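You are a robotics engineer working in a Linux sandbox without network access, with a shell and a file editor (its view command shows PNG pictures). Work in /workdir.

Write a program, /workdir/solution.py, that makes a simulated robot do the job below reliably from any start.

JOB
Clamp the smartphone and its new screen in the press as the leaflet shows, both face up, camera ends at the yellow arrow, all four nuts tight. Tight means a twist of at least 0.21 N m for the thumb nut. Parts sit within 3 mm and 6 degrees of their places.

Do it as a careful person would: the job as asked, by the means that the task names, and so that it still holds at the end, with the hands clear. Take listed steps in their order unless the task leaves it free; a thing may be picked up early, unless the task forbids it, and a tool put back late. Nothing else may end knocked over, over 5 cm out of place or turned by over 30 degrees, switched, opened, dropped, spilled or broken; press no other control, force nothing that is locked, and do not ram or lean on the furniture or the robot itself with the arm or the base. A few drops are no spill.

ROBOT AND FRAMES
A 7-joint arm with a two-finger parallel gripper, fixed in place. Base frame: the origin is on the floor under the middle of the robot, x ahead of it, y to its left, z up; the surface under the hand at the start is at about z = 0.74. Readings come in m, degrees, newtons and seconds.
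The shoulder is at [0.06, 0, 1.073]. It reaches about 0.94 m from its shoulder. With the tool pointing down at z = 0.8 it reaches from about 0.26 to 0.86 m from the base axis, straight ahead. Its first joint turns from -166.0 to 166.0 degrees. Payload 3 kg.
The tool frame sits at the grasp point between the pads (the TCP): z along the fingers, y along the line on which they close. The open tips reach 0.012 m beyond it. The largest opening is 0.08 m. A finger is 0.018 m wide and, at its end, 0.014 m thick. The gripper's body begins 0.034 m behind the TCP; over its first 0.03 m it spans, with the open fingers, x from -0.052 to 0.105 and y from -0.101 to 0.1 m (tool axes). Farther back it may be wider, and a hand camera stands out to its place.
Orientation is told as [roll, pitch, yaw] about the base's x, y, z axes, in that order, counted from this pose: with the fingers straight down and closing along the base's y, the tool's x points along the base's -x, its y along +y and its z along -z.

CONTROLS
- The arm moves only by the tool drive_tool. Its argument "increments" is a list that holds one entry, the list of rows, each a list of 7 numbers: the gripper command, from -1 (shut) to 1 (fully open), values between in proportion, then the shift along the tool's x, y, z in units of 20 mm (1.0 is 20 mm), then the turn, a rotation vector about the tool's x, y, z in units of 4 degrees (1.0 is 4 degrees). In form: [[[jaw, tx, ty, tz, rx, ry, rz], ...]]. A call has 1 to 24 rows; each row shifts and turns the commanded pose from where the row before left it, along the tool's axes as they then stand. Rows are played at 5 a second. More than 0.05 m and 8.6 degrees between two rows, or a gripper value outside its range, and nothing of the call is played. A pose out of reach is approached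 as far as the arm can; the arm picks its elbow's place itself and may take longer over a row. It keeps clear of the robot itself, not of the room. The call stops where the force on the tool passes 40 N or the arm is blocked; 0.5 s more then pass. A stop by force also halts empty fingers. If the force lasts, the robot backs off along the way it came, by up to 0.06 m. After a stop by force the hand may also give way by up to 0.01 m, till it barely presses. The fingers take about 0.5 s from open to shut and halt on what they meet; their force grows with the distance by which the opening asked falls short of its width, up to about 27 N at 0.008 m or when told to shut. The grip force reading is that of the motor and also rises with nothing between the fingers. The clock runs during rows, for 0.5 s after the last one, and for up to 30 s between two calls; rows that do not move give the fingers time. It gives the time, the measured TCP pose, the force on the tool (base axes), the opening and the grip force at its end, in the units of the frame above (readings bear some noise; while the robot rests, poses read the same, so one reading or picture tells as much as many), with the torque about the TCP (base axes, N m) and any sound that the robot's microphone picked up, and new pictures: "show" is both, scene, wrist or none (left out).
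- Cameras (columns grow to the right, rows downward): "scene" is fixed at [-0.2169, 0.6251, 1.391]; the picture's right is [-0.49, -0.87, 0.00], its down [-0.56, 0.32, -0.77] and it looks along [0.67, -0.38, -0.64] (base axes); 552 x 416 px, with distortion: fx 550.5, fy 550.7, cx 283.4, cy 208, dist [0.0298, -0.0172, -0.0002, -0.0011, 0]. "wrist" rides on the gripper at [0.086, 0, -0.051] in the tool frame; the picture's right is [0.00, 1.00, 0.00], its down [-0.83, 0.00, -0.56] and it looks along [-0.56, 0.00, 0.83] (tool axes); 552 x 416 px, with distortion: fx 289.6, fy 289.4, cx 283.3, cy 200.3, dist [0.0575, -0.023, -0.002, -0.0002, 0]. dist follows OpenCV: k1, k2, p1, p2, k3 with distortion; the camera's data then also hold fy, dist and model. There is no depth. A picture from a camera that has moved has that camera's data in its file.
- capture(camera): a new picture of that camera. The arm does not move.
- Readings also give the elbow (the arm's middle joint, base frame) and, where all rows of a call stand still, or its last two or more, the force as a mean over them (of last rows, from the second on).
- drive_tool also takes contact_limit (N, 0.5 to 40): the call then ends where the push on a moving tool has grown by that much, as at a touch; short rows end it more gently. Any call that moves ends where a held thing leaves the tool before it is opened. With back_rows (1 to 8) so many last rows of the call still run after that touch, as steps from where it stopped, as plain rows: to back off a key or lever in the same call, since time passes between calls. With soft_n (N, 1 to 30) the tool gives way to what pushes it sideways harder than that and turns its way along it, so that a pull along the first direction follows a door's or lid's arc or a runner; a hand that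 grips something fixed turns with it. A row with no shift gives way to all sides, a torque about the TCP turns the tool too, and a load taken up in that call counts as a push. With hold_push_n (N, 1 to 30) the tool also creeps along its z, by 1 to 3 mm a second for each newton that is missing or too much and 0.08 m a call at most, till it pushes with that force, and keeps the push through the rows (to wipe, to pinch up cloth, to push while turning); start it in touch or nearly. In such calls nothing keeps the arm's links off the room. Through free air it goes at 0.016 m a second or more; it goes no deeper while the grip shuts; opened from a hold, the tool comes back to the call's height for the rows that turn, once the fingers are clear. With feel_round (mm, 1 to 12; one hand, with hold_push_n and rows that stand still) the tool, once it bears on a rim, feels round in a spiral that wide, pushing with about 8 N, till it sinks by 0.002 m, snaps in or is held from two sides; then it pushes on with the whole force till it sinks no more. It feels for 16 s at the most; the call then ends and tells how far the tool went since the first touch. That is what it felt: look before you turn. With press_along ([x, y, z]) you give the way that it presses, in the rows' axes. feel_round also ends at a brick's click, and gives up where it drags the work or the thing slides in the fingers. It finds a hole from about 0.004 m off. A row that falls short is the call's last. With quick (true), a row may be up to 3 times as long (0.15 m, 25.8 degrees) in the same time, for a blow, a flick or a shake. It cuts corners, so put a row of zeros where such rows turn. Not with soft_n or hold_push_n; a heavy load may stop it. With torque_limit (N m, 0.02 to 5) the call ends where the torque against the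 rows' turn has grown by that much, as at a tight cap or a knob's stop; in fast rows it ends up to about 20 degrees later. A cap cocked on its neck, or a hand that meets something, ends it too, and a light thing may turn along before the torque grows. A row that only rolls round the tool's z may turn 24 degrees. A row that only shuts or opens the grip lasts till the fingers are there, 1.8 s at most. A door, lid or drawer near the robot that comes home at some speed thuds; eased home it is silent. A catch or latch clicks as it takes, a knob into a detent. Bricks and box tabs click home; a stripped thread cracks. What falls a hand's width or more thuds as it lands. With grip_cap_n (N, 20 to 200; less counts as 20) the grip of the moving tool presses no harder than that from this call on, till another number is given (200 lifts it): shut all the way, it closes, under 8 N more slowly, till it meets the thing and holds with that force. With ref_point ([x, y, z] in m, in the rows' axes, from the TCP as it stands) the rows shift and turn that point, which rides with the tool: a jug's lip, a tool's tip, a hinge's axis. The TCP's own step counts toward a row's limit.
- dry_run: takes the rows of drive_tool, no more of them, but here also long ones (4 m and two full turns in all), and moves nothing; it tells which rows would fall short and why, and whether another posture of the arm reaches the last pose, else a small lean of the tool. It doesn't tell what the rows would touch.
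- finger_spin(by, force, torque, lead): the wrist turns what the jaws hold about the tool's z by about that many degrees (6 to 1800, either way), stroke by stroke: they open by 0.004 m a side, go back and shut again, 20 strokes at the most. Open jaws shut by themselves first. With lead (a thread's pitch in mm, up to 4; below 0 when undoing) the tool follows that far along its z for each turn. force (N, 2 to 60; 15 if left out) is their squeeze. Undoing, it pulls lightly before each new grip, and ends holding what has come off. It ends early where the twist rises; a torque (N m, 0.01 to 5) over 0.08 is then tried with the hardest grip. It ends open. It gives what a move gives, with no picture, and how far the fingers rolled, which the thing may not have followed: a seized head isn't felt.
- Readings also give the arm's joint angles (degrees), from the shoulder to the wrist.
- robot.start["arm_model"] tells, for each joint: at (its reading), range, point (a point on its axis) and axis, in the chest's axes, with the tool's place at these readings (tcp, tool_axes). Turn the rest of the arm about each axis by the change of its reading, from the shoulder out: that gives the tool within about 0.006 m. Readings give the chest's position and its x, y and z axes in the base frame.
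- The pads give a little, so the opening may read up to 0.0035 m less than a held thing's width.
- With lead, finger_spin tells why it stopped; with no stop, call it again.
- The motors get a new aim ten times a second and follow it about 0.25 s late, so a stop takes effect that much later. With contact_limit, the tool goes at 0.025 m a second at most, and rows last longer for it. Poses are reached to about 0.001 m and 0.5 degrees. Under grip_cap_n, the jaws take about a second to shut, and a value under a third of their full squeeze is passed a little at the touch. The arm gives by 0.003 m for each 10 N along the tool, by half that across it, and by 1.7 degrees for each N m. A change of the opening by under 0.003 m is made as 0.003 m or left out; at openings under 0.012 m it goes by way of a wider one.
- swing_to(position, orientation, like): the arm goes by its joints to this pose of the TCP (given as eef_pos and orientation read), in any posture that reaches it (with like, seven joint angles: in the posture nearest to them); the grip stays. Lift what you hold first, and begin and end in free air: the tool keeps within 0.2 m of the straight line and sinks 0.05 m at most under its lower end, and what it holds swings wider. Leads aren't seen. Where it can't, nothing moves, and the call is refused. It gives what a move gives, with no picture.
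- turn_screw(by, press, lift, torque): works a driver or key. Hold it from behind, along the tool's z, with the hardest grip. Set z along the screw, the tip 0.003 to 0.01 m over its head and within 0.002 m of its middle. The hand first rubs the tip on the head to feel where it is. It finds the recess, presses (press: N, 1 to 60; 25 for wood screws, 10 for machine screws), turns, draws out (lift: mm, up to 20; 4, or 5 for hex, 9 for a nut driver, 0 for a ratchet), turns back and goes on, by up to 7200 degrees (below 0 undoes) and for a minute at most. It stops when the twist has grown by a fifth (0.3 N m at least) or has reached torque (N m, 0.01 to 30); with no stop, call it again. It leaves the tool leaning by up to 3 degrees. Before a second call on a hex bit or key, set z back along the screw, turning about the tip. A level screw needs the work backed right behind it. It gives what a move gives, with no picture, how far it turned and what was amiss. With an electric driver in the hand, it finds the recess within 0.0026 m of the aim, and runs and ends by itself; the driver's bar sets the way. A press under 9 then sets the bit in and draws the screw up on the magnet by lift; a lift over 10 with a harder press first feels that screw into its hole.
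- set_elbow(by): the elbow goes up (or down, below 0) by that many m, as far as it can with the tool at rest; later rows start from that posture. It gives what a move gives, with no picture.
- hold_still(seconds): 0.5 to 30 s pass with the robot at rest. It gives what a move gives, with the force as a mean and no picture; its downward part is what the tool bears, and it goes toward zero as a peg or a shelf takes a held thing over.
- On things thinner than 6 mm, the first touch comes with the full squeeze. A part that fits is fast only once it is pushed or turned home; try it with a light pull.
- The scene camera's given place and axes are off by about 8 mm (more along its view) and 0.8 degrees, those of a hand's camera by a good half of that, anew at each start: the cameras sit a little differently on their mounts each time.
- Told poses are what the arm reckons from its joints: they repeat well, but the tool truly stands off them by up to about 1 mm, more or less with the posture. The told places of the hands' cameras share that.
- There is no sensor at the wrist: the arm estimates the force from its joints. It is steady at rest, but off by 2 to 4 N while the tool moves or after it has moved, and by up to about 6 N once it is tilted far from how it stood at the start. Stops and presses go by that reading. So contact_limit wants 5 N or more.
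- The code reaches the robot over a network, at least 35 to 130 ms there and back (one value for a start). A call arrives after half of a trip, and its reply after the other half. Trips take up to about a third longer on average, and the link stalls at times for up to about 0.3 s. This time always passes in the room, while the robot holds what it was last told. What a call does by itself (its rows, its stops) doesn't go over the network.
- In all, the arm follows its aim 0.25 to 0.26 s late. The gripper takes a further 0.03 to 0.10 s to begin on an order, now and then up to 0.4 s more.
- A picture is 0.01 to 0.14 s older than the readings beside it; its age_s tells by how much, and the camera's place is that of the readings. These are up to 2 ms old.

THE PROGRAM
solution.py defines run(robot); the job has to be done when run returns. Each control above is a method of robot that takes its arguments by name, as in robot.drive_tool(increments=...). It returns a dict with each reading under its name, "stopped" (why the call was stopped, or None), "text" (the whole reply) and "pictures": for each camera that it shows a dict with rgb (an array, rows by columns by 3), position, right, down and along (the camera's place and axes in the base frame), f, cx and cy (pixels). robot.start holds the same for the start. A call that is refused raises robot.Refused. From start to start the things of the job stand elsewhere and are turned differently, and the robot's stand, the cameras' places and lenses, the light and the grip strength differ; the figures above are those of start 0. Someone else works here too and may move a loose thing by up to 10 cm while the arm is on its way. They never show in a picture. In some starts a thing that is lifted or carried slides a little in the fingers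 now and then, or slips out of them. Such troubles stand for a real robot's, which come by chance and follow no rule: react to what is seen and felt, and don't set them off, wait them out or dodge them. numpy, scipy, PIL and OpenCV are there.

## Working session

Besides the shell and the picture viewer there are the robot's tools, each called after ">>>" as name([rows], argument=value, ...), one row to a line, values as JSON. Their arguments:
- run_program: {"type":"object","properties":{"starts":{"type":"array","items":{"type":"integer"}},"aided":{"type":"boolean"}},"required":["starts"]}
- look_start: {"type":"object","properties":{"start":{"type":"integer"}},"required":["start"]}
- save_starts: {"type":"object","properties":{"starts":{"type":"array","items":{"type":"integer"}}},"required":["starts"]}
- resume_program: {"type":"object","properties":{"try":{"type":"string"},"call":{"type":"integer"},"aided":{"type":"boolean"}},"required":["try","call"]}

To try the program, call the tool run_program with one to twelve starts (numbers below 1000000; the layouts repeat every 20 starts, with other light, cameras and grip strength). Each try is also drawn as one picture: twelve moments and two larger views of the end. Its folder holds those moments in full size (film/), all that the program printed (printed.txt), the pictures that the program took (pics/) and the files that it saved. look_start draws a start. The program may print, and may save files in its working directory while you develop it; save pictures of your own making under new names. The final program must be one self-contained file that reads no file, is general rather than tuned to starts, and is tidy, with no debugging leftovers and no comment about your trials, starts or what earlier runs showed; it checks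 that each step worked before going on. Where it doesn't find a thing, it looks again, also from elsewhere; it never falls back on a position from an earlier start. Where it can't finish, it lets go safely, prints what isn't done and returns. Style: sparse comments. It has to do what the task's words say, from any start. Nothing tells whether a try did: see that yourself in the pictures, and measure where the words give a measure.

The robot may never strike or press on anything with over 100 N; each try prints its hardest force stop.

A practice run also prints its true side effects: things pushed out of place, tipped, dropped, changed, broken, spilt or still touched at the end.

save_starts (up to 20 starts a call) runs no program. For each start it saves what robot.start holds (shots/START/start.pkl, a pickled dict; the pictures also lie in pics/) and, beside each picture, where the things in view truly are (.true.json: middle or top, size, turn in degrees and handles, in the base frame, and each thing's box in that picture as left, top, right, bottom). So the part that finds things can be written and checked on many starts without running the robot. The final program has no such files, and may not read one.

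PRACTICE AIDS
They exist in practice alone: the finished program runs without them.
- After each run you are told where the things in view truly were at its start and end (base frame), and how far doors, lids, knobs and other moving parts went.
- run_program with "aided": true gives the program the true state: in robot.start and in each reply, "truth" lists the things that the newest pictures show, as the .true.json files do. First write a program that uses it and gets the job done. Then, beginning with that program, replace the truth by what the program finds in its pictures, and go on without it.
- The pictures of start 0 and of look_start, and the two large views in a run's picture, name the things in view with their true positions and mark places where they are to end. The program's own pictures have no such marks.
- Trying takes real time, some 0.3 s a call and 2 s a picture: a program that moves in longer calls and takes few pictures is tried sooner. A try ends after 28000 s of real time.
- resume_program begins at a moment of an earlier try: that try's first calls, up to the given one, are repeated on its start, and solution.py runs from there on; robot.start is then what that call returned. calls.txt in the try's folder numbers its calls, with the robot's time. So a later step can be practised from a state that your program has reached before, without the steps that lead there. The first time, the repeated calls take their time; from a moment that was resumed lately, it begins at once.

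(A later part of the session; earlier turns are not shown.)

```bash
cd /workdir && cat src/f_grips.py
```

```text
# ---------------------------------------------------------------- the job, and ways to hold its parts

class Part:
    def __init__(self, kind, T):
        self.kind, self.shape, self.pose = kind, SHAPES[kind], T
        self.name = kind.split(" on ")[0]


class Seat:
    """A part's place in the press (mm). Its guides begin at the height entry; it may come to rest slack too high."""

    def __init__(self, kind, x, y, z, entry, yaw=0, slack=0):
        self.kind, self.shape = kind, SHAPES[kind]
        self.pose, self.depth, self.slack = pose(np.array([x, y, z]) * MM, yaw), entry - z * MM, slack * MM
        self.done = False


def leaflet_steps():
    sheets = zip(SHEETS, (0, 4, 11, 13, 17))
    return ([Seat("fence", -72, 0, 0, PIN_TOP), Seat("fence", 72, 0, 0, PIN_TOP, 180)]
            + [Seat(kind, 0, 0, z, SHAPES["fence"].height) for kind, z in sheets]
            + [Seat("bar", x, 0, 25, STUD_TOP) for x in (-38, 38)]
            + [Seat("washer", x, y, 35, STUD_TOP) for x, y in STUDS]
            + [Seat("nut", x, y, 37, STUD_TOP, slack=8) for x, y in STUDS])


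class Hold:
    """The ways to grip a kind of part, plainest first, as tool poses in its frame.

    In mm: its width, the fingertips' heights over its underside, how far off its middle they may be,
    and how far under its top they have to be at least.
    """

    def __init__(self, width, tips, yaws, span=0, roll=8, pitches=range(-30, 31, 5), gaps=(6, 3.5, 1.5), bite=0.9):
        self.width, self.yaws, self.bite = width * MM, yaws, bite * MM
        alongs = np.linspace(-span, span, 2 * round(span / 6) + 1)
        options = np.meshgrid(yaws, alongs, pitches, np.arange(-roll, roll + 1, 2), gaps, tips)
        yaw, along, pitch, roll, gap, tip = np.reshape(options, (6, -1))
        cost = np.abs(along) / 12 + np.abs(pitch) / 5 + np.abs(roll) / 1.5 + (6 - gap) ** 2 / 5 + (tip - tips[0]) / 3
        height = tip - width / 2 * np.abs(np.sin(np.radians(roll)))
        poses = backed(tool_pose((heading(yaw) * along[:, None] + UP * height[:, None]) * MM, yaw, pitch, roll), TIPS)
        order = np.argsort(cost, kind="stable")
        self.poses, self.costs, self.openings = poses[order], cost[order], (width + 2 * gap[order]) * MM


SHEETS = ("red pad", "phone", "screen", "green pad", "block")
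ROUND, STEEP = range(0, 360, 15), range(-50, 51, 5)
HOLDS = {
    "fence": Hold(19, (5, 12), (90, 270), 18),
    "red pad": Hold(59, (-1,), (0, 180), 48),
    "phone": Hold(59, (0,), (0, 180), 48),
    "screen": Hold(59, (-2,), (0, 180), 48),
    "green pad": Hold(59, (-1,), (0, 180), 48),
    "block": Hold(59, (0,), (0, 180), 48),
    "bar": Hold(22, (1.5,), (90, 270), 54, 14),
    "washer": Hold(18, (-3,), ROUND, 4, 0),
    "nut": Hold(28, (2.5,), ROUND),
    "fence on its ears": Hold(20, (17, 24), (90, 270), 30),
    "fence on its back": Hold(20, (4, 10), (90, 270), 30),
    "bar on its edge": Hold(10, (12,), (90, 270), 48),
    "nut on its head": Hold(28, (1,), ROUND, roll=0, pitches=STEEP, gaps=(5,)),
    "nut on its rim": Hold(28, (9,), (0, 180), 6, pitches=STEEP, bite=16),
}
BY_ITS_ENDS = Hold(76, (10,), (0, 180), roll=0, pitches=STEEP, gaps=(2,))
# By how many degrees about its y axis a fallen part is turned before it is let go.
RIGHTING = {"fence on its ears": -65, "fence on its back": 65, "bar on its edge": 35, "nut on its head": 85, "nut on its rim": 75}
RESTS = {**dict.fromkeys((*SHEETS, "washer"), 11 * MM), "nut": 2 * MM}
RAILS = lattice(np.r_[-45:-38, 39:46], range(-25, 26), [-2]) * MM
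SPREAD = 0.03

Grip = namedtuple("Grip", "cost pose width opening bite target")


class Planner:
    """Chooses grips, shoves and ways that are in reach and keep the hand off everything else."""

    RING = np.array([(-180, 0, 0), (-150, -110, 0), (-50, -110, 0), (50, -110, 0), (150, -110, 0),
                     (180, 0, 0), (140, 95, 0), (40, 95, 0), (-40, 95, 0), (-140, 95, 0)]) * MM

    def __init__(self, arm, terrain, press, rests):
        self.arm, self.terrain, self.press, self.rests = arm, terrain, press, rests

    def free(self, poses):
        return (self.arm.spare_reach(poses) > 0) & (self.terrain.clearance(poses, HAND, 3) > 3 * MM)

    def roomy(self, T):
        return self.terrain.clearance(T, np.vstack([HAND, finger_points(0.06)]), 10) > 0.015

    def strain(self, poses):
        return np.maximum(np.abs(self.arm.twist(poses)) - 90, 0) / 30 + np.maximum(5 - self.arm.wrist_bend(poses), 0) / 3

    def can_place(self, poses, width):
        return self.free(poses) & (self.terrain.clearance(poses, finger_points(width + 0.006), 1) > -0.01)

    def plan(self, part, seat):
        """A grip that takes a part to its seat; failing a good one, to a place from where that will go better."""
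        if part.kind in RIGHTING:
            return self.righting(part, self.spots(part.shape)) or self.relay(part, seat)
        direct = self.direct(part, seat)
        if direct and direct.cost < 8:
            return direct
        relay = self.relay(part, seat)
        return relay if relay and (not direct or relay.cost + 4 < direct.cost) else direct

    def direct(self, part, seat, most=None):
        return self.grip(part, HOLDS[part.kind], part.shape.alike([self.press @ seat.pose]), most)

    def relay(self, part, seat):
        """A grip that takes a part to free rails or a bare spot, where it can be had with a plain one."""
        def handy(places):
            parts = [Part(part.kind, T) for T in part.shape.alike(places)]
            if part.kind in RIGHTING:
                return [p.pose for p in parts if self.righting(p, [p.pose])]
            return [p.pose for p in parts if getattr(self.direct(p, seat, 400), "cost", np.inf) < 10]

        rests = self.rests + [levelled(part.pose) @ pose([x, y, 0]) for x, y in product((-0.014, 0.014), (-0.01, 0, 0.01))]
        rests = [T for T in rests if part.kind in SHEETS and 0 < self.terrain.clearance(T, part.shape.rim, 8) < 0.014
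                 and T[2, 3] < self.press[2, 3]]
        return self.grip(part, HOLDS[part.kind], handy(rests) or handy(self.spots(part.shape)))

    def spots(self, shape):
        places = [pose(xyz, yaw_of(self.press) + yaw)
                  for xyz in self.terrain.bare_spots() for yaw in range(0, shape.period or 1, 45)]
        return [T for T in places if self.terrain.clearance(T, shape.rim, 20) > -MM][:12]

    def righting(self, part, spots):
        shape, hold = part.shape, BY_ITS_ENDS if part.name == "fence" else HOLDS[part.kind]
        turned = pose(rot=spin([0, np.radians(RIGHTING[part.kind]), 0]))
        turned[:3, 3] = -apply(turned, middle(shape, np.eye(4))) * [1, 0, 0] - UP * apply(turned, shape.rim)[:, 2].min()
        targets = np.array([T @ turned for T in shape.alike(spots)] if shape.period else shape.alike([T @ turned for T in spots]))
        grips = (self.grip(part, hold, list(raised(targets, rise))) for rise in np.arange(3) * shape.radius / 4 if spots)
        return next(filter(None, grips), None)

    def grip(self, part, hold, targets, most=None):
        """The plainest grip by which a part can be taken where it lies and set down at one of the targets."""
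        best = None
        for first in range(0, most or len(hold.poses), 400) if targets else ():
            if best and best.cost <= hold.costs[first]:
                break
            for opening in np.unique(hold.openings):
                index = first + np.flatnonzero(hold.openings[first:first + 400] == opening)
                best = min(filter(None, [best, *self.grips(part, hold, targets, index, opening)]), key=lambda g: g.cost, default=None)
        return best

    def grips(self, part, hold, targets, index, opening):
        shape, arm = part.shape, self.arm
        at = part.pose @ hold.poses[index]
        fingers = np.vstack([finger_points(opening), finger_points(hold.width - MM)])
        lift = np.maximum(0, 0.6 * MM - self.terrain.clearance(at, fingers, 1))
        at = raised(at, lift)
        local = inv(part.pose) @ at
        bite = shape.face - (local[:, 2] @ [0, 0, TIPS, 1] + np.abs(local[:, 2, 1]) * hold.width / 2)
        cost = hold.costs[index] + lift / 0.002 + self.strain(at) + np.maximum(0, 3.5 - bite / MM) * 3
        keep = np.flatnonzero(bite > max(hold.bite, min(0.4 * shape.face - MM, 4 * MM)))
        keep = keep[self.free(at[keep])]
        for back in (0.015, 0.035):
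            near = backed(at[keep], back)
            keep = keep[self.free(near) & (self.terrain.clearance(near, fingers, 1) > 0)]
        for target in targets if len(keep) else ():
            to = target @ local[keep]
            total = cost[keep] + self.strain(to) + np.abs(arm.twist(to) - arm.twist(at[keep])) / 200
            total += np.abs(arm.twist(at[keep]) - arm.twist(arm.aim)) / 300 + np.maximum(0, 0.8 + to[:, 2, 2]) * 25
            fine = np.flatnonzero(self.can_place(to, hold.width))
            if len(fine):
                k = fine[total[fine].argmin()]
                yield Grip(total[k], local[keep[k]], hold.width, opening, bite[keep[k]], target)

    def touches(self, part):
        """Tool poses that push a sheet by an edge, with the ways that they push, or that drag another part by its top."""
        shape, sheet = part.shape, part.kind in SHEETS
        yaws = (0, 90, 180, 270) if sheet else np.add(HOLDS[part.kind].yaws, 90)
        sides, asides = ((-1, 1), range(-3, 4)) if sheet else (0, (-4, 0, 4) if part.kind == "washer" else 0)
        yaw, pitch, side, aside = np.reshape(np.meshgrid(yaws, range(-40, 41, 5), sides, asides), (4, -1))
        ways = heading(yaw) * side[:, None]
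        tips = ways * ((ways @ shape.rim.T).min(1) - 0.009)[:, None]
        tips += heading(yaw + 90 * sheet) * aside[:, None] * shape.rim.max(0) / 5
        tips[:, 2] = (MM if sheet else shape.face) + 0.009 * np.abs(np.sin(np.radians(pitch)))
        return backed(tool_pose(tips, yaw, pitch), TIPS), ways, np.abs(pitch) / 5 + np.abs(aside)

    def shove(self, part, seat):
        """Tool poses that slide a part towards the nearest place where it can be gripped; a sheet stays on its rails."""
        shape, terrain, start, sheet = part.shape, self.terrain, levelled(part.pose), part.kind in SHEETS
        touches, ways, costs = self.touches(part)
        firsts = touches.copy()
        firsts[:, :3, 3] -= 0.005 * ways
        fingers = finger_points(SPREAD * bool(shape.period))
        steps = [(i, j, 0) for i, j in product((-1, 0, 1), repeat=2)] + [(0, 0, -1), (0, 0, 1)] * bool(shape.period)
        queue, seen = [(0, (0, 0, 0), [], costs)], {(0, 0, 0)}
        while queue and len(seen) < 4000:
            length, node, path, costs = heappop(queue)
            T = start @ pose(np.r_[node[:2], 0] * (0.004 if sheet else 0.01), 10 * node[2])
            rim = apply(T, shape.rim)
            if path and not ((terrain.under(rim, 2) < T[2, 3] + 2.5 * MM) & terrain.top[terrain.cells(rim)]).all():
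                continue
            poses = T @ (touches if path else firsts)
            costs = np.where(self.free(poses) & (terrain.clearance(poses, fingers, 1) > -0.5 * MM), costs, np.inf)
            if costs.min() == np.inf or (sheet and length > 4):
                continue
            if path and all(self.can_take(Part(part.kind, nudged(T, share * offset(T, path[-1]))), seat) for share in (0, -0.25, 0.25)):
                k = (costs + self.strain(poses)).argmin()
                return np.array([start @ firsts[k], *((path + [T])[1:14] @ touches[k])])
            for step in steps:
                after, fits = tuple(np.add(node, step)), ~ways.any(1) | (norm(ways - step) < 0.1)
                if after not in seen and fits.any():
                    seen.add(after)
                    heappush(queue, (length + norm(step), after, path + [T], np.where(fits, costs, np.inf)))
        return None

    def sweep(self, point, wanted):
        """Tool poses that brush the shut fingers through a point, heading about as wanted if there is room."""
        options = np.meshgrid(range(0, 360, 15), range(0, 360, 90), range(-30, 31, 10), (0, -0.008, 0.008))
        angle, yaw, pitch, aside = np.reshape(options, (4, -1))
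        tips = point + heading(angle + 90) * aside[:, None] + np.outer(0.009 * np.abs(np.sin(np.radians(pitch))), UP)
        paths = np.array([backed(tool_pose(tips - back * heading(angle), angle + yaw, pitch), TIPS) for back in (0.028, 0.014, 0)])
        fine = (self.free(paths) & (self.terrain.clearance(paths, finger_points(0), 1) > 0)).all(0)
        landing = self.terrain.under(point + 0.014 * heading(angle), 6) - self.terrain.level
        cost = np.abs(wrap(angle - wanted, 180)) / 30 + np.abs(pitch) / 10 + (np.abs(aside) + landing) / 0.004 + self.strain(paths[0])
        return paths[:, np.where(fine, cost, np.inf).argmin()] if fine.any() else None

    def can_take(self, part, seat):
        if part.kind in SHEETS:
            grip = self.plan(part, seat)
            return grip and grip.bite > 0.4 * part.shape.face
        return self.grip(part, HOLDS[part.kind], [part.pose], 800) if part.kind in RIGHTING else self.direct(part, seat, 800)

    def way(self, goal, load, headroom):
        """Legs to goal that clear everything. A load is taken by the way that keeps it lowest, lest it fall."""
        start = self.arm.aim
        ring = list(apply(self.press, self.RING))
        pairs = list(zip(ring, ring[1:] + ring[:1]))
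        ring.sort(key=lambda p: norm(p - start[:3, 3]) + norm(p - goal[:3, 3]))
        best = None
        for vias in [[], [(start[:3, 3] + goal[:3, 3]) / 2], *([p] for p in ring), *pairs, *(p[::-1] for p in pairs)]:
            corners = np.array([start[:3, 3], *vias, goal[:3, 3]])
            run = np.r_[0, np.cumsum(norm(np.diff(corners[:, :2], axis=0)) + 1e-6)]
            plans = [(corners, run / run[-1])]
            if vias:
                plans += [(corners, np.minimum(run / run[-2], 1)),
                          (np.insert(corners, 1, corners[1], 0), np.r_[0, 0, np.ones(len(vias) + 1)])]
            for corners, shares in plans:
                cost, poses = self.traverse(start, goal, corners, shares, load, headroom)
                if not best or cost < best[0]:
                    best = cost, poses
            if load is None and best[1][:, 2, 3].max() < max(start[2, 3], goal[2, 3]) + 0.08 and best[0] < 1e4:
                break
        return best[1][0], best[1], goal

    def traverse(self, start, goal, corners, shares, load, headroom):
        """Close poses through corners, with these shares of the turn done at them, just over the terrain."""
        turn = strides(self.arm.between(start, goal, np.linspace(0, 1, 9)))[1].sum()
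        steps = np.maximum(norm(np.diff(corners[:, :2], axis=0)) / 0.005, np.diff(shares) * turn / 1.4)
        marks = np.r_[0, np.cumsum(np.ceil(steps + 1e-6))]
        index = np.arange(marks[-1] + 1)
        poses = self.arm.between(start, goal, np.interp(index, marks, shares))
        poses[:, :3, 3] = np.c_[np.interp(index, marks, corners[:, 0]), np.interp(index, marks, corners[:, 1]), 0 * index]
        widest = max(self.arm.opening, (self.arm.jaw + 1) * 0.04)
        low = np.vstack([finger_points(widest), lattice([-0.006, 0.006], np.linspace(-0.4, 0.4, 5) * widest, [TIPS])])
        if load is not None:
            low = np.vstack([low, *(load + share * (load.mean(0) - load) for share in (0, 0.25, 0.5, 0.8))])
        hand, ends = self.terrain.clearance(poses, HAND, 3), [0, 1, -2, -1]
        hand[ends] = self.terrain.clearance(poses[ends], HAND, 0)
        need = headroom - np.minimum(hand, self.terrain.clearance(poses, low, 6))
        need = np.maximum(need, self.terrain.level + 0.013 + headroom - (low @ poses[:, 2, :3].T).min(0))
        if load is None:
            need = np.maximum(need, np.linspace(start[2, 3], goal[2, 3], len(index)))
        need[[0, -1]] = np.maximum(need[[0, -1]], [start[2, 3], goal[2, 3]])
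        poses[:, 2, 3] = (need - 0.008 * np.maximum(np.abs(index - index[:, None]) - 2, 0)).max(1)
        cost = len(index) + np.abs(np.diff(np.r_[start[2, 3], poses[:, 2, 3], goal[2, 3]])).sum() / 0.005
        if load is not None:
            points = load @ np.swapaxes(poses[:, :3, :3], 1, 2) + poses[:, None, :3, 3]
            heights = np.array([points[..., 2].min(1), self.terrain.under(points, 6).max(1)]) - self.terrain.level
            cost += ((heights / [[0.04], [0.025]]) ** 2).sum()
        return cost + 1e4 * (self.arm.spare_reach(poses).min() < -0.002), poses
```

```bash
cd /workdir && sed -n 1,290p src/g_job.py
```

```text
# ---------------------------------------------------------------- keeping track of the bench

class Trouble(Exception):
    """A step didn't go as it should."""


class Bench:
    """Finds the press and the loose parts, and takes the hand around among them."""

    def __init__(self, robot, seats):
        self.robot, self.arm, self.seats = robot, Arm(robot), seats
        self.press = self.planner = None
        self.headroom, self.released = 0.009, np.eye(4)
        self.loose, self.bumps, self.ghosts, self.rests, self.views = [], [], [], [], []

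    def travel(self, goal, load=None):
        arm = self.arm
        if norm(arm.aim[:3, 3] - arm.pose[:3, 3]) > 0.0035:
            arm.aim = arm.pose.copy()
        if load is None:
            arm.lift_elbow()
        legs = self.planner.way(goal, load, self.headroom + 0.015 * (load is None)) if self.planner else [goal]
        if not arm.go(*legs, step=0.038 if load is None else 0.025):
            self.headroom += 0.015 * ("force" in (arm.stopped or ""))
            raise Trouble(f"the arm stopped on its way ({arm.stopped or 'out of reach'})")

    def look_from(self, target, yaw, slant, distance):
        """A picture of target, from the free viewpoint in reach that is nearest to the wanted one."""
        arm = self.arm
        changes = sorted(product((0, 25, -25, 50, -50, 90, -90, 180), (0, 10, 20, 30, -10, -20), (0, 0.04, 0.08)),
                         key=lambda c: abs(c[0]) / 40 + abs(c[1]) / 10 + c[2] / 0.03)
        for turn, lean, farther in changes:
            T = arm.viewpoint(target, yaw + turn, slant + lean, distance + farther)
            if arm.spare_reach(T) > 0.015 and (not self.planner or self.planner.roomy(T)):
                with suppress(Trouble):
                    self.travel(T)
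                break
        return arm.look()

    def look_over(self, x, y, turn, slant, distance, z=-PLATE):
        return self.look_from(apply(self.press, [x, y, z]), yaw_of(self.press) + turn, slant, distance)

    def sight_press(self, view):
        level = pose([*self.arm.shoulder[:2], BENCH_HEIGHT + PLATE])
        return distinct([Fit(PRESS, T, [view], sigmas(5, 6, 0.5, 3)) for T in search(PRESS, view, level, (0.9, 0.9))], 0.05)

    def find_press(self):
        """Until the press is in sight a wall may be anywhere, so the hand only draws back to look around."""
        arm = self.arm
        perch = shifted(arm.pose, (arm.shoulder - arm.pose[:3, 3]) * [0.2, 0.2, 0] + 0.12 * UP)
        for turn in (None, 0, 60, -60):
            if turn is not None:
                with suppress(Trouble):
                    self.travel(perch)
                    self.travel(tool_pose(perch[:3, 3], arm.bearing(perch) + turn, 10))
            scene = View(self.robot.capture(camera="scene")["pictures"]["scene"])
            for rough in self.sight_press(arm.look()) + self.sight_press(scene):
                view = self.look_from(rough.pose[:3, 3], arm.bearing(rough.pose), 0, 0.5)
                if any(self.gauge_press(fit) for fit in self.sight_press(view)):
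                    return
        raise Trouble("the press wasn't found")

    def gauge_press(self, first):
        """Looks at the press from all round, which also gives the camera's true seat and its colour cast."""
        fits, self.press, self.arm.mount = [first], first.pose, np.eye(4)
        for turn, slant, distance in ((90, 5, 0.32), (20, 30, 0.2), (90, 45, 0.2), (180, 45, 0.24), (180, 10, 0.22)):
            view = self.look_over(0, 0, turn, slant, distance, 0.02)
            fit = Fit(PRESS, self.press, [view], sigmas(4, 5, 0.6, 1), reach=9)
            log("cal", fit)  # DEV
            if fit.good:
                fits.append(fit)
                self.arm.mount, self.press = calibrate(fits, self.press)
        if len(fits) > 3:
            grey = np.median(np.vstack([f.views[0].colours(apply(f.pose, PRESS.patches["grey"])) for f in fits]), 0)
            self.arm.tint = grey / grey[1] / PLATE_COLOUR
            log("tint", self.arm.tint.round(3).tolist())  # DEV
        return len(fits) > 3

    def fitted(self):
        return [Part(s.kind, self.press @ s.pose) for s in self.seats if s.done]

    def others(self, *parts):
        return [p for p in self.loose + self.fitted() if p not in parts]

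    def set_apart(self, *parts):
        """From now on, plans treat everything but these parts as in the way."""
        self.planner.terrain.update(self.others(*parts), self.bumps + [apply(T, RAILS) for T in self.rests])

    def blockers(self, point, parts):
        near = [p for p in parts if norm(p.pose[:2, 3] - point[:2]) < p.shape.radius + 0.1]
        return solids(PRESS, self.press) + [b for p in near for b in solids(p.shape, p.pose, -0.5 * MM)]

    def plausible(self, fit):
        shape, local = fit.shape, inv(self.press) @ fit.pose
        x, y, z = middle(shape, local)
        within = -0.52 < x < 0.38 and -0.3 < y < 0.18 and z < 0.075
        if not (within and fit.good and fit.support > 0.65 and fit.shown > 0.6 and tilt_of(fit.pose) < 45):
            return False
        corners = apply(local, np.c_[shape.outline, 0 * shape.outline[:, 0]])
        sunk = -(corners[:, 2] + PLATE * (np.abs(corners[:, :2]) > [0.108, 0.062]).any(1)).min()
        if sunk > (0.009 if shape.radius > 0.02 else 0.017 if len(fit.views) == 1 else 0.006):
            return False
        taken = self.fitted() + [p for p in self.ghosts if p.shape is shape and fit.support < 0.85]
        if any(KINDS[shape].startswith(p.name) and off_sight(fit, middle(p.shape, p.pose)) < 0.013 for p in taken):
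            return False
        view = fit.views[0]
        rgb = view.colours(apply(fit.pose, shape.rim * (1 + 0.014 / norm(shape.rim))[:, None]))
        return self.in_press(fit.pose) or (painted("wood", rgb) | painted("blue", rgb)).mean() > 0.3

    def in_press(self, T):
        return (np.abs(apply(inv(self.press), T[:3, 3])[:2]) < [0.135, 0.09]).all()

    def detect(self, kind, view, height, half):
        shape = SHAPES[kind]
        level = self.press @ pose([0, 0, height + shape.face])
        level[:3, 3] = view.on_level(view.centre, level[2, 3])
        blockers = solids(PRESS, self.press)
        fits = [best_fit(shape, T, view, blockers, sigmas(4, 4, 3, 4), 4) for T in search(shape, view, level, half, most=8)]
        return [fit for fit in fits if self.plausible(fit)]

    def confirmed(self, fit, views):
        """The fit with a second view that agrees with it, if there is one."""
        first, points = fit.views[0], apply(fit.pose, fit.shape.rim + UP * fit.shape.face)
        blockers = self.blockers(fit.pose[:3, 3], self.fitted())
        others = [v for v in views if norm(v.eye - first.eye) > 0.06 and v.shows(points, blockers).mean() > 0.6]
        fits = [Fit(fit.shape, fit.pose, [first, v], sigmas(4, 8, 4, 3), blockers) for v in others]
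        return max((f for f in fits if self.plausible(f)), key=lambda f: f.support, default=None)

    def scour(self, name, wanted, fits, looks):
        """Adds the named parts that lie at odd heights or have fallen over. Any but a plain sighting needs a second one."""
        for kind in (k for k in SHAPES if k.startswith(name)):
            fits = fits + [fit for view, heights, half in looks for height in heights
                           for fit in self.detect(kind, view, height - PLATE, half)]
            plain = [f for f in fits if f.shape is SHAPES[name] and f.support > 0.82 and tilt_of(f.pose) < 10]
            if len(distinct(plain, 0.014)) >= wanted:
                break
        odd = [fit for shape in KINDS for fit in distinct([f for f in fits if f.shape is shape], 0.005) if fit not in plain]
        return plain + list(filter(None, (self.confirmed(fit, self.views) for fit in odd)))

    def survey(self, name=None, effort=0):
        """Finds all loose parts anew. The named one may lie anywhere and anyhow; effort adds more looks for it."""
        turn = 90 + (0, 25, -25)[effort]
        wide = [self.look_over(x, 0, 90, 0, 0.5) for x in (-0.05, -0.18)]
        views = [self.look_over(x, y, turn, 0, 0.36) for x, y in ((-0.3, -0.05), (-0.06, -0.12), (0.2, -0.05))]
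        wanted = Counter(seat.kind for seat in self.seats if not seat.done)
        found = {kind: [fit for view in views for fit in self.detect(kind, view, RESTS.get(kind, 0) - PLATE, (0.3, 0.25))]
                 for kind in wanted}
        if name:
            looks = [(view, (0,), (0.3, 0.25)) for view in views]
            looks += [(view, np.arange(0, 0.07, 0.015), (0.15, 0.12))
                      for view in (wide[0], self.look_over(0, 0, turn, 10 + 10 * effort, 0.26))]
            for x, y in ((0.22, 0.03), (0.2, -0.15), (0, -0.15), (-0.25, -0.15), (-0.25, 0.03)) if effort else ():
                looks.append((self.look_over(x, y, turn, 15, 0.25), (0, 0.015), (0.2, 0.16)))
            self.views = self.views * bool(effort) + [wide[1]] + [look[0] for look in looks]
            found[name] = self.scour(name, wanted[name], found[name], looks)
        self.loose = []
        for kind, fits in found.items():
            fits = distinct(fits, 0.014)
            for fit in fits: log("found", KINDS[fit.shape], fit)  # DEV
            self.loose += [Part(KINDS[f.shape], levelled(f.pose) if tilt_of(f.pose) < 6 else f.pose) for f in fits[:wanted[kind]]]
        self.planner = Planner(self.arm, Terrain(self.press, wide + views, self.others()), self.press, self.rests)
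        return sum(part.name == name for part in self.loose) == wanted[name]

    def spot(self, part, view, blockers):
        """The part in a close picture, near where it is thought to lie, but maybe on another of its sides."""
        def merit(fit):
            sunk = np.median(self.planner.terrain.under(apply(fit.pose, fit.shape.rim))) - fit.pose[2, 3]
            return fit.support + 0.08 * (fit.shape is part.shape) - max(0, sunk - 0.002) / 0.025

        fits = []
        for shape in (shape for kind, shape in SHAPES.items() if kind.startswith(part.name)):
            level = part.pose @ pose([0, 0, shape.face])
            guesses = [part.pose] + search(shape, view, level, (0.012, 0.012), blockers, 2)
            fits += [best_fit(shape, T, view, blockers, sigmas(6, 4, 2, 3), 9) for T in guesses]
        self.set_apart(part)
        return max((fit for fit in fits if fit.good and fit.shown > 0.4), key=merit, default=None)

    def pinpoint(self, part, tool=None):
        """Measures a part from two places: on the way to a grip (a tool pose in its frame), or else from over it."""
        shape, T, views = part.shape, part.pose, []
        blockers = self.blockers(T[:3, 3], self.others(part))
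        for back, slant in ((0.1, 25), (0.04, 45)):
            self.set_apart()
            near = None if tool is None else backed(pose(T[:3, 3], rot=part.pose[:3, :3]) @ tool, back)
            if near is not None and self.planner.free(near):
                self.travel(near)
                views.append(self.arm.look())
            else:
                views.append(self.look_from(middle(shape, T), yaw_of(self.press) + 90, slant, 0.2))
            fit = self.spot(part, views[0], blockers) if len(views) == 1 else Fit(shape, T, views, sigmas(4, 4, 3, 2), blockers, 9)
            log("look", fit, fit and KINDS[fit.shape])  # DEV
            if not (fit and fit.good):
                self.ghosts.append(part)
                raise Trouble(f"the {part.kind} isn't where it was")
            shape = fit.shape
            T = fit.pose if shape.period else fit.pose @ pose(yaw=yaw_of(part.pose) - yaw_of(fit.pose))
        part.kind, part.shape = KINDS[shape], shape
        # A fallen fence most likely still points as it did in the fingers, which tells where its top is.
        if part.kind.startswith("fence on") and T[:3, 1] @ self.released[:3, 1] < 0:
            T = T @ pose(yaw=180)
        self.set_apart(part)
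        if tilt_of(T) < (1.5 if shape.period else 4):
            above = T[2, 3] - self.planner.terrain.under(apply(T, shape.rim)).max()
            T = raised(levelled(T), -above * (abs(above) < 0.002))
        part.pose = T


# ---------------------------------------------------------------- doing the job

class Job(Bench):
    def __init__(self, robot):
        super().__init__(robot, leaflet_steps())
        self.load = self.held = None
        self.width = 0.0

    def choose(self, seat):
        """The loose part to take next, and its grip if it has one. What lies in the press has to go first."""
        options = []
        for part in [p for p in self.loose if p.name == seat.kind]:
            self.set_apart(part)
            options.append((part, self.planner.plan(part, seat)))
        if not options:
            raise Trouble(f"no {seat.kind} was found")
        return min(options, key=lambda o: (not self.in_press(o[0].pose), o[1].cost if o[1] else np.inf))

    def slide(self, poses, opening, pressing=False):
        """Comes down on the first of these tool poses and follows the others; gives the move that the tool made."""
        arm, moved = self.arm, np.eye(4)
        log("slide", apply(inv(self.press), poses[[0, -1], :3, 3]).ravel() * 1e3, tilt_of(poses[0]))  # DEV
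        arm.set_jaw(opening)
        self.set_apart()
        self.travel(raised(poses[0], 0.025))
        arm.settle(arm.aim, 0.5 * MM)
        arm.feel_to(raised(arm.aim, -0.025 - 2 * MM * pressing), 0.005)
        if arm.pose[2, 3] < poses[0, 2, 3] + 0.003:
            path = np.vstack([poses[[0, 0]], *(arm.between(a, b, [0.25, 0.5, 0.75, 1]) for a, b in zip(poses, poses[1:]))])
            path[:, :3, 3] += arm.aim[:3, 3] - poses[0, :3, 3]
            options = dict(hold_push_n=6, press_along=(-poses[0, 2, :3]).tolist()) if pressing else dict(contact_limit=10)
            arm.play(path, **options)
            arm.adopt(arm.reply)
            moved = raised(arm.pose, poses[0, 2, 3] - arm.pose[2, 3]) @ inv(poses[0])
        arm.go(raised(arm.aim, 0.04))
        return moved

    def shove(self, part, seat):
        """Slides a part that can't be gripped where it lies: a sheet by its edge, others under the fingertips."""
        poses = self.planner.shove(part, seat)
        if poses is None:
            return self.make_room(part, seat)
        part.pose = self.slide(poses, SPREAD * bool(part.shape.period), part.kind not in SHEETS) @ part.pose

    def topple(self, wanted):
        """Lays down a washer that stands on its edge. Its faces mirror the bench, so only its rim's glint shows."""
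        blockers = solids(PRESS, self.press) + [b for p in self.others() for b in solids(p.shape, p.pose, 4 * MM)]
        point = self.planner.terrain.glint(self.views, blockers)
        poses = None if point is None else self.planner.sweep(point, wanted)
        log("glint", point is not None and apply(inv(self.press), point) * 1e3, poses is not None)  # DEV
        if poses is not None:
            with suppress(Trouble):
                self.slide(poses, 0)
        return poses is not None

    def recover(self, name):
        """Finds the loose parts anew; gives False if one of this name stays missing."""
        for wanted in (0, 90, 45, None):
            if any(self.survey(name, effort) for effort in range(3)):
                return True
            if name != "washer" or wanted is None or not self.topple(yaw_of(self.press) + wanted):
                return False

    def make_room(self, part, seat):
        """Sets aside the neighbour that keeps the fingers from a part."""
        for other in sorted(self.loose, key=lambda p: norm(apply(p.pose, p.shape.rim) - part.pose[:3, 3]).min())[:4]:
            self.set_apart(part, other)
            if other is not part and (self.planner.plan(part, seat) or self.planner.shove(part, seat) is not None):
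                self.pinpoint(other)
                grip = self.planner.relay(other, next(s for s in self.seats if s.kind == other.name))
                log("room", other.kind, bool(grip))  # DEV
                if grip:
                    self.pick(other, grip)
                    return self.set_down(other, grip.target)
        self.ghosts.append(part)
        self.bumps.clear()
        raise Trouble(f"the {part.name} lies where the hand can't get at it")

    def pick(self, part, grip):
        arm, goal, self.width = self.arm, part.pose @ grip.pose, grip.width
        arm.set_jaw(grip.opening)
```

```bash
cd /workdir && sed -n 290,545p src/g_job.py; cat x_dev.py x_quick.py x_rec.py x_res.py
```

```text
        arm.set_jaw(grip.opening)
        near = backed(goal, 0.03)
        if norm(offset(near, arm.aim)[3:]) > 0.05 or norm(near[:3, 3] - arm.aim[:3, 3]) > 0.02:
            self.set_apart()
            self.travel(near)
            self.set_apart(part)
        arm.go(backed(goal, 0.02))
        arm.settle(backed(goal, 0.02), 0.5 * MM)
        # A thin edge needs the fingertips down on the support, and jaws that don't snap over it if it slips.
        thin = grip.bite < 3.5 * MM
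        arm.feel_to(raised(arm.aim @ pose([0, 0, 0.02]), -0.003 * thin))
        log("down", arm.stopped and arm.stopped[:40], offset(arm.pose, goal) * 1e3)  # DEV
        if arm.pose[2, 3] - goal[2, 3] > max(2 * MM, grip.bite / 2):
            tips = finger_points(grip.opening)
            self.bumps.append(apply(arm.pose, tips[tips[:, 2] > TIPS - MM]))
            arm.go(near)
            raise Trouble(f"the fingers met something beside the {part.kind}")
        if arm.stopped and grip.bite < 2.5 * MM:
            arm.go(raised(arm.aim, -0.7 * MM))
        elif arm.stopped:
            arm.settle(raised(arm.pose, 0.6 * MM), 0.15 * MM)
        arm.squeeze(grip.width - (0.0045 if thin else 0.012))
        log("shut", arm.opening, arm.reply["grasp_force"], offset(arm.pose, goal) * 1e3)  # DEV
        if not arm.holds(grip.width):
            arm.open_to(grip.opening)
            arm.go(near)
            raise Trouble(f"the {part.kind} wasn't gripped")
        self.load, self.held = part, inv(arm.pose) @ part.pose
        self.gauge_held(part, arm.look())
        if part.kind in SHEETS and not self.in_press(part.pose) and tilt_of(part.pose) < 1:
            self.rests.append(part.pose)

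    def gauge_held(self, part, view):
        """Measures how the part sits in the fingers; gives False if the picture doesn't tell."""
        arm, shape = self.arm, part.shape
        if not arm.holds(self.width):
            raise Trouble(f"the {part.kind} slipped out")
        fit = Fit(shape, arm.pose @ self.held, [view], sigmas(2, 0.7, 1.5, 2), reach=9)
        log("held", fit, arm.opening, offset(inv(arm.pose) @ fit.pose, self.held) * 1e3)  # DEV
        if fit.support < 0.72:
            slides = [pose([x, 0, z], rot=spin([0, pitch, 0])) @ self.held for x, z, pitch in
                      product(np.arange(-2, 3) * 0.005, np.arange(0, shape.height, 0.004), (-0.15, 0, 0.15))]
            other = max((Fit(shape, arm.pose @ T, [view], sigmas(4, 3, 8, 5), reach=9) for T in slides),
                        key=lambda f: f.support * np.sqrt(f.shown))
            log("slid", other, offset(inv(arm.pose) @ other.pose, self.held) * 1e3)  # DEV
            fit = other if other.support > fit.support + 0.05 else fit
        if fit.support > 0.5:
            self.held = inv(arm.pose) @ fit.pose
        return fit.support > 0.5

    def carry(self, part, T):
        """Takes the held part to T, with room under it for sliding down to the fingertips."""
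        sag = max(0, part.shape.face - (inv(self.held) @ [0, 0, TIPS, 1])[2])
        self.travel(T @ inv(self.held), apply(self.held, part.shape.rim - sag * UP))

    def place(self, part, seat, target):
        """Lowers the held part into its seat and lets go; gives how far over the seat that was."""
        arm, width, target = self.arm, self.width, inv(self.press) @ target
        for _ in range(3):
            before = self.held
            self.carry(part, raised(self.press @ target, seat.depth + 0.015))
            view = arm.look()
            if not self.gauge_held(part, view) and part.shape.period:
                raise Trouble(f"the {part.kind} isn't seen in the fingers")
            if norm(offset(self.held, before)[3:]) < 0.05:
                break
        blockers = [b for p in [Part(part.kind, arm.pose @ self.held)] + self.fitted() for b in solids(p.shape, p.pose, MM)]
        press = Fit(PRESS, self.press, [view], sigmas(0.7, 0.5, 0.1, 0.2), blockers)
        log("press", press, offset(press.pose, self.press) * 1e3)  # DEV
        goal = press.pose @ target @ inv(self.held)
        if not self.planner.can_place(raised(goal, 0.003), width):
            raise Trouble(f"the {part.kind} sits badly in the fingers")
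        arm.go(raised(goal, seat.depth + 0.003))
        arm.settle(raised(goal, seat.depth + 0.003))
        dip = -apply(inv(self.held), finger_points(width))[:, 2].min()
        bottom = goal[2, 3] + (dip + 0.7 * MM if dip > -0.5 * MM else -0.002)
        arm.feel_to(raised(arm.aim, bottom - arm.pose[2, 3]), 0.004)
        gap = arm.pose[2, 3] - goal[2, 3]
        log("set", gap, offset(arm.pose, goal) * 1e3, bool(arm.stopped))  # DEV
        if arm.holds(width) and part.kind not in SHEETS and gap > seat.slack + max(dip, 0) + 0.002:
            arm.adopt(self.robot.drive_tool(increments=[[[arm.jaw, 0, 0, 0, 0, 0, 0]] * 5], hold_push_n=10, feel_round=3,
                                            press_along=(-arm.pose[2, :3]).tolist()))
            log("felt", arm.stopped, offset(arm.pose, goal) * 1e3)  # DEV
            arm.feel_to(raised(arm.aim, bottom - arm.pose[2, 3]), 0.004)
            gap = arm.pose[2, 3] - goal[2, 3]
            log("set again", gap, arm.opening)  # DEV
            if gap > seat.depth - 0.004:
                arm.go(raised(arm.aim, 0.012))
                raise Trouble(f"the {part.kind} doesn't go on")
        self.let_go(seat.depth + 0.06)
        return gap

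    def let_go(self, rise):
        self.arm.open_to(self.width + 0.008)
        self.released, self.load = self.arm.pose @ self.held, None
        self.arm.go(raised(self.arm.aim, rise))

    def set_down(self, part, T):
        self.carry(part, raised(T, 0.015))
        self.gauge_held(part, self.arm.look())
        self.arm.feel_to(raised(T @ inv(self.held), -MM), 0.004)
        self.let_go(0.05)
        self.survey(part.name)

    def put_back(self, part):
        """Sets a part that is still in the fingers down where it was taken."""
        if self.arm.holds(self.width):
            with suppress(Trouble):
                self.carry(part, raised(part.pose, 0.015))
                self.arm.feel_to(raised(self.arm.aim, -0.02), 0.004)
        self.let_go(0.04)

    def is_seated(self, seat, looks):
        T = self.press @ seat.pose
        guess = raised(T, 0.75 * seat.slack)
        blockers = self.blockers(T[:3, 3], [])
        for turn in looks:
            view = self.arm.look() if turn is None else self.look_over(*seat.pose[:2, 3], turn, 15, 0.17, seat.pose[2, 3])
            fit = Fit(seat.shape, guess, [view], sigmas(2, 2, 2, 2), blockers)
            error = offset(fit.pose, T)
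            log("seated", fit, error * 1e3)  # DEV
            if (fit.support > 0.5 and fit.paint > 0.6 and norm(error[:2]) < 2.5 * MM and error[2] < seat.slack + 2.5 * MM
                    and np.degrees(norm(error[3:])) < (2 if seat.shape.period else 5)):
                return True
        return False

    def advance(self, part, grip, seat):
        """One move with a part. Gives how far over its seat it was let go, or None if it isn't there yet."""
        if norm(offset(part.pose, self.press @ seat.pose)[:3]) < 0.006 + seat.slack and self.is_seated(seat, (90,)):
            return 0.75 * seat.slack
        self.arm.set_jaw(max(HOLDS[part.kind].width + 0.012, 0.04))
        self.pinpoint(part, grip and grip.pose)
        grip = self.planner.plan(part, seat)
        log("==", part.kind, grip and np.r_[grip.cost, grip.opening * 1e3, grip.bite * 1e3, tilt_of(grip.pose), grip.pose[:3, 3] * 1e3, apply(inv(self.press), grip.target[:3, 3]) * 1e3].round(1))  # DEV
        if not grip:
            return self.shove(part, seat)
        self.pick(part, grip)
        if norm(offset(grip.target, self.press @ seat.pose)[:3]) > MM:
            return self.set_down(part, grip.target)
        gap = self.place(part, seat, grip.target)
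        self.set_apart(part)
        if not self.is_seated(seat, (None, 90, 180)):
            raise Trouble(f"the {seat.kind} isn't in its place")
        return gap

    def install(self, seat):
        reason = "too many moves"
        for _ in range(12):
            part = None
            try:
                part, grip = self.choose(seat)
                gap = self.advance(part, grip, seat)
                if gap is not None:
                    seat.done = True
                    self.loose.remove(part)
                    self.set_apart()
                    return gap
            except (Trouble, self.robot.Refused) as trouble:
                log("TROUBLE", trouble)  # DEV
                reason = trouble
                if self.load:
                    self.put_back(self.load)
                if not self.recover(seat.kind) and not part:
                    break
        raise Trouble(reason)

    # ------------------------------------------------------------ the nuts

    def reach_nut(self, seat, gap=0.0):
        """Puts the open fingers round a nut, the wrist wound back for a long stroke."""
        arm = self.arm
        point = apply(self.press @ seat.pose, [0, 0, gap + 1.5 * MM + TIPS])
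        T = tool_pose(point, arm.bearing(pose(point)) + 160)
        arm.set_jaw(HOLDS["nut"].width + 0.012)
        self.set_apart()
        arm.go(raised(arm.aim, max(0, T[2, 3] + 0.03 - arm.aim[2, 3])))
        self.travel(raised(T, 0.03))
        if arm.feel_to(T) > 0.004:
            raise Trouble("the fingers don't get round a nut")
        arm.settle(T, 0.5 * MM)

    def spin_nut(self, seat, degrees, gap=0.0):
        """Spins a nut on; gives False if it got hard to turn."""
        arm = self.arm
        self.reach_nut(seat, gap)
        while degrees > 30:
            arm.adopt(self.robot.finger_spin(by=min(degrees, 900), lead=THREAD / MM))
            log("spin", degrees, arm.reply["fingers rolled"], arm.stopped)  # DEV
            if arm.stopped:
                return False
            degrees -= max(arm.reply["fingers rolled"], 100)
        return True

    def pull_up(self, seat, idle):
        """Turns a nut slowly with the hardest grip and gives the twists read; idle collects those with open fingers."""
        arm = self.arm

        def twists(count):
            for _ in range(count):
                arm.play([arm.aim @ pose(yaw=2.5), arm.aim @ pose(yaw=5)])
                yield arm.reply["torque"][2]

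        self.reach_nut(seat)
        idle.extend(twists(5))
        arm.open_to(0)
        if abs(arm.opening - HOLDS["nut"].width) > 0.004:
            raise Trouble("a nut isn't on its stud")
        readings = list(twists(14))
        arm.open_to(HOLDS["nut"].width + 0.012)
        return readings

    def tighten(self):
        """Brings the nuts down evenly, then pulls them up crosswise until two rounds find them all tight."""
        nuts = slack = [seat for seat in self.seats if seat.kind == "nut"]
        for _ in range(3):
            slack = [seat for seat in slack if self.spin_nut(seat, 260)]
        peaks = []
        for _ in range(10):
            idle = []
            twists = np.array([self.pull_up(seat, idle) for seat in nuts]) - np.mean(idle)
            slack = [seat for seat, twist in zip(nuts, twists.mean(1)) if twist < SNUG]
            # The fingers slip over a flat of a tight nut every sixth step: the twist that it holds is at the peaks.
            peak = twists[:, 2:].reshape(4, -1, 6).mean(1).max(1)
            log("pull", np.mean(idle), twists.mean(1) * 100, peak * 100)  # DEV
            peaks = [] if slack else peaks + [peak]
            if len(peaks) > 1 and np.mean(peaks, 0).min() > TIGHT:
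                return np.mean(peaks, 0)
            for seat in slack:
                self.spin_nut(seat, 150)
        raise Trouble(f"the nuts only take {np.round(peak, 2)} N m")

    def run(self):
        try:
            self.find_press()
            self.survey()
            for seat in self.seats:
                gap = self.install(seat)
                if seat.kind == "nut":
                    # Stopping short of the washer keeps the bar level while the other nuts aren't on.
                    self.spin_nut(seat, (gap - 0.8 * MM) / THREAD * 360, gap)
            twists = self.tighten()
            print(f"Done: the press is assembled, and the nuts take {np.round(twists, 2)} N m.")
        except (Trouble, self.robot.Refused) as trouble:
            missing = [seat.kind for seat in self.seats if not seat.done]
            print(f"Not done: {', '.join(missing + ['tightening the nuts'])}. Reason: {trouble}.")
        self.arm.open_to(max(self.arm.opening, 0.04))
        self.arm.go(raised(self.arm.aim, max(0, BENCH_HEIGHT + 0.25 - self.arm.aim[2, 3])))


def run(robot):
    Job(robot).run()


import pickle as _pk, time as _time, traceback as _tb
np.set_printoptions(precision=2, suppress=True, linewidth=170)
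_LOG, _FITS, _OUT = [], [], open("dev.txt", "w")


class Rec:
    def __init__(s, robot):
        s.r, s.start, s.Refused = robot, robot.start, robot.Refused
        _LOG.append(("start", {}, s.strip(robot.start)))

    def strip(s, o):
        return {k: ({c: {a: b for a, b in p.items() if a != "rgb"} for c, p in v.items()} if k == "pictures" else v) for k, v in o.items()}

    def __getattr__(s, name):
        f = getattr(s.r, name)

        def call(**k):
            t = _time.time(); o = f(**k)
            _LOG.append((name, k, dict(s.strip(o), real=_time.time() - t)))
            return o
        return call


_look = Arm.look
def _look2(s):
    v = _look(s); v.call = len(_LOG) - 1; return v
Arm.look = _look2


def log(*a):
    for x in a:
        if isinstance(x, Fit):
            name = next((k for k, v in SHAPES.items() if v is x.shape), "press")
            _FITS.append((len(_LOG) - 1, a[0], name, x.pose, [(v.call, v.camera, v.tool, v.opening) for v in x.views]))
    print(len(_LOG) - 1, *[round(float(x), 4) if isinstance(x, (float, np.floating)) else x for x in a], file=_OUT, flush=True)


def run(robot):
    t = _time.time()
    try:
        dev_main(Rec(robot))
    except Exception:
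        log(_tb.format_exc()); print(_tb.format_exc()[-600:])
    _pk.dump((_LOG, _FITS), open("log.pkl", "wb"))
    print("troubles:", [l.split(" ", 2)[::2] for l in (x.strip()[:60] for x in open("dev.txt")) if " TROUBLE " in l][:8])
    print("calls", len(_LOG), "real", round(_time.time() - t), "robot", [o["time"] for n, k, o in _LOG if "time" in o][-1])


def dev_main(robot):
    Job(robot).run()


def dev_main(robot):
    Job.tighten = lambda s: 0
    Job.spin_nut = lambda s, *a: True
    Job(robot).run()


def dev_main(robot):
    J = resumed(robot, _DONE)
    seat = J.seats[_DONE]; J.released = globals().get("_REL", np.eye(4))
    J.recover(seat.kind)
    try:
        for seat in J.seats[_DONE:_DONE + _COUNT]: log("installed", J.install(seat))
    except Trouble as t: print("gave up", t)


def resumed(robot, done=0):
    """a Job that goes on from a moment of an earlier try"""
    J = Job(robot)
    J.arm.jaw = J.arm.opening / 0.04 - 1
    J.arm.open_to(max(J.arm.opening, 0.03)); J.arm.go(raised(J.arm.aim, 0.15)); J.arm.open_to(0.08)
    for s in J.seats[:done]: s.done = True
    J.press, J.arm.mount, J.arm.tint = _STATE; J.rests += [levelled(np.array(T)) for T in globals().get("_RESTS", [])]
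    return J


def truth(J, kind, T):
    ts = [t for c in ("wrist", "scene") for t in J.robot.capture(camera=c)["truth"] if kind in t["name"]]
    t = min(ts, key=lambda t: norm(t["centre"] - T[:3, 3]))
    return (apply(inv(J.press), t["centre"]) * 1e3).round(), round(t["yaw"] - yaw_of(J.press)), t["tilt"]
```

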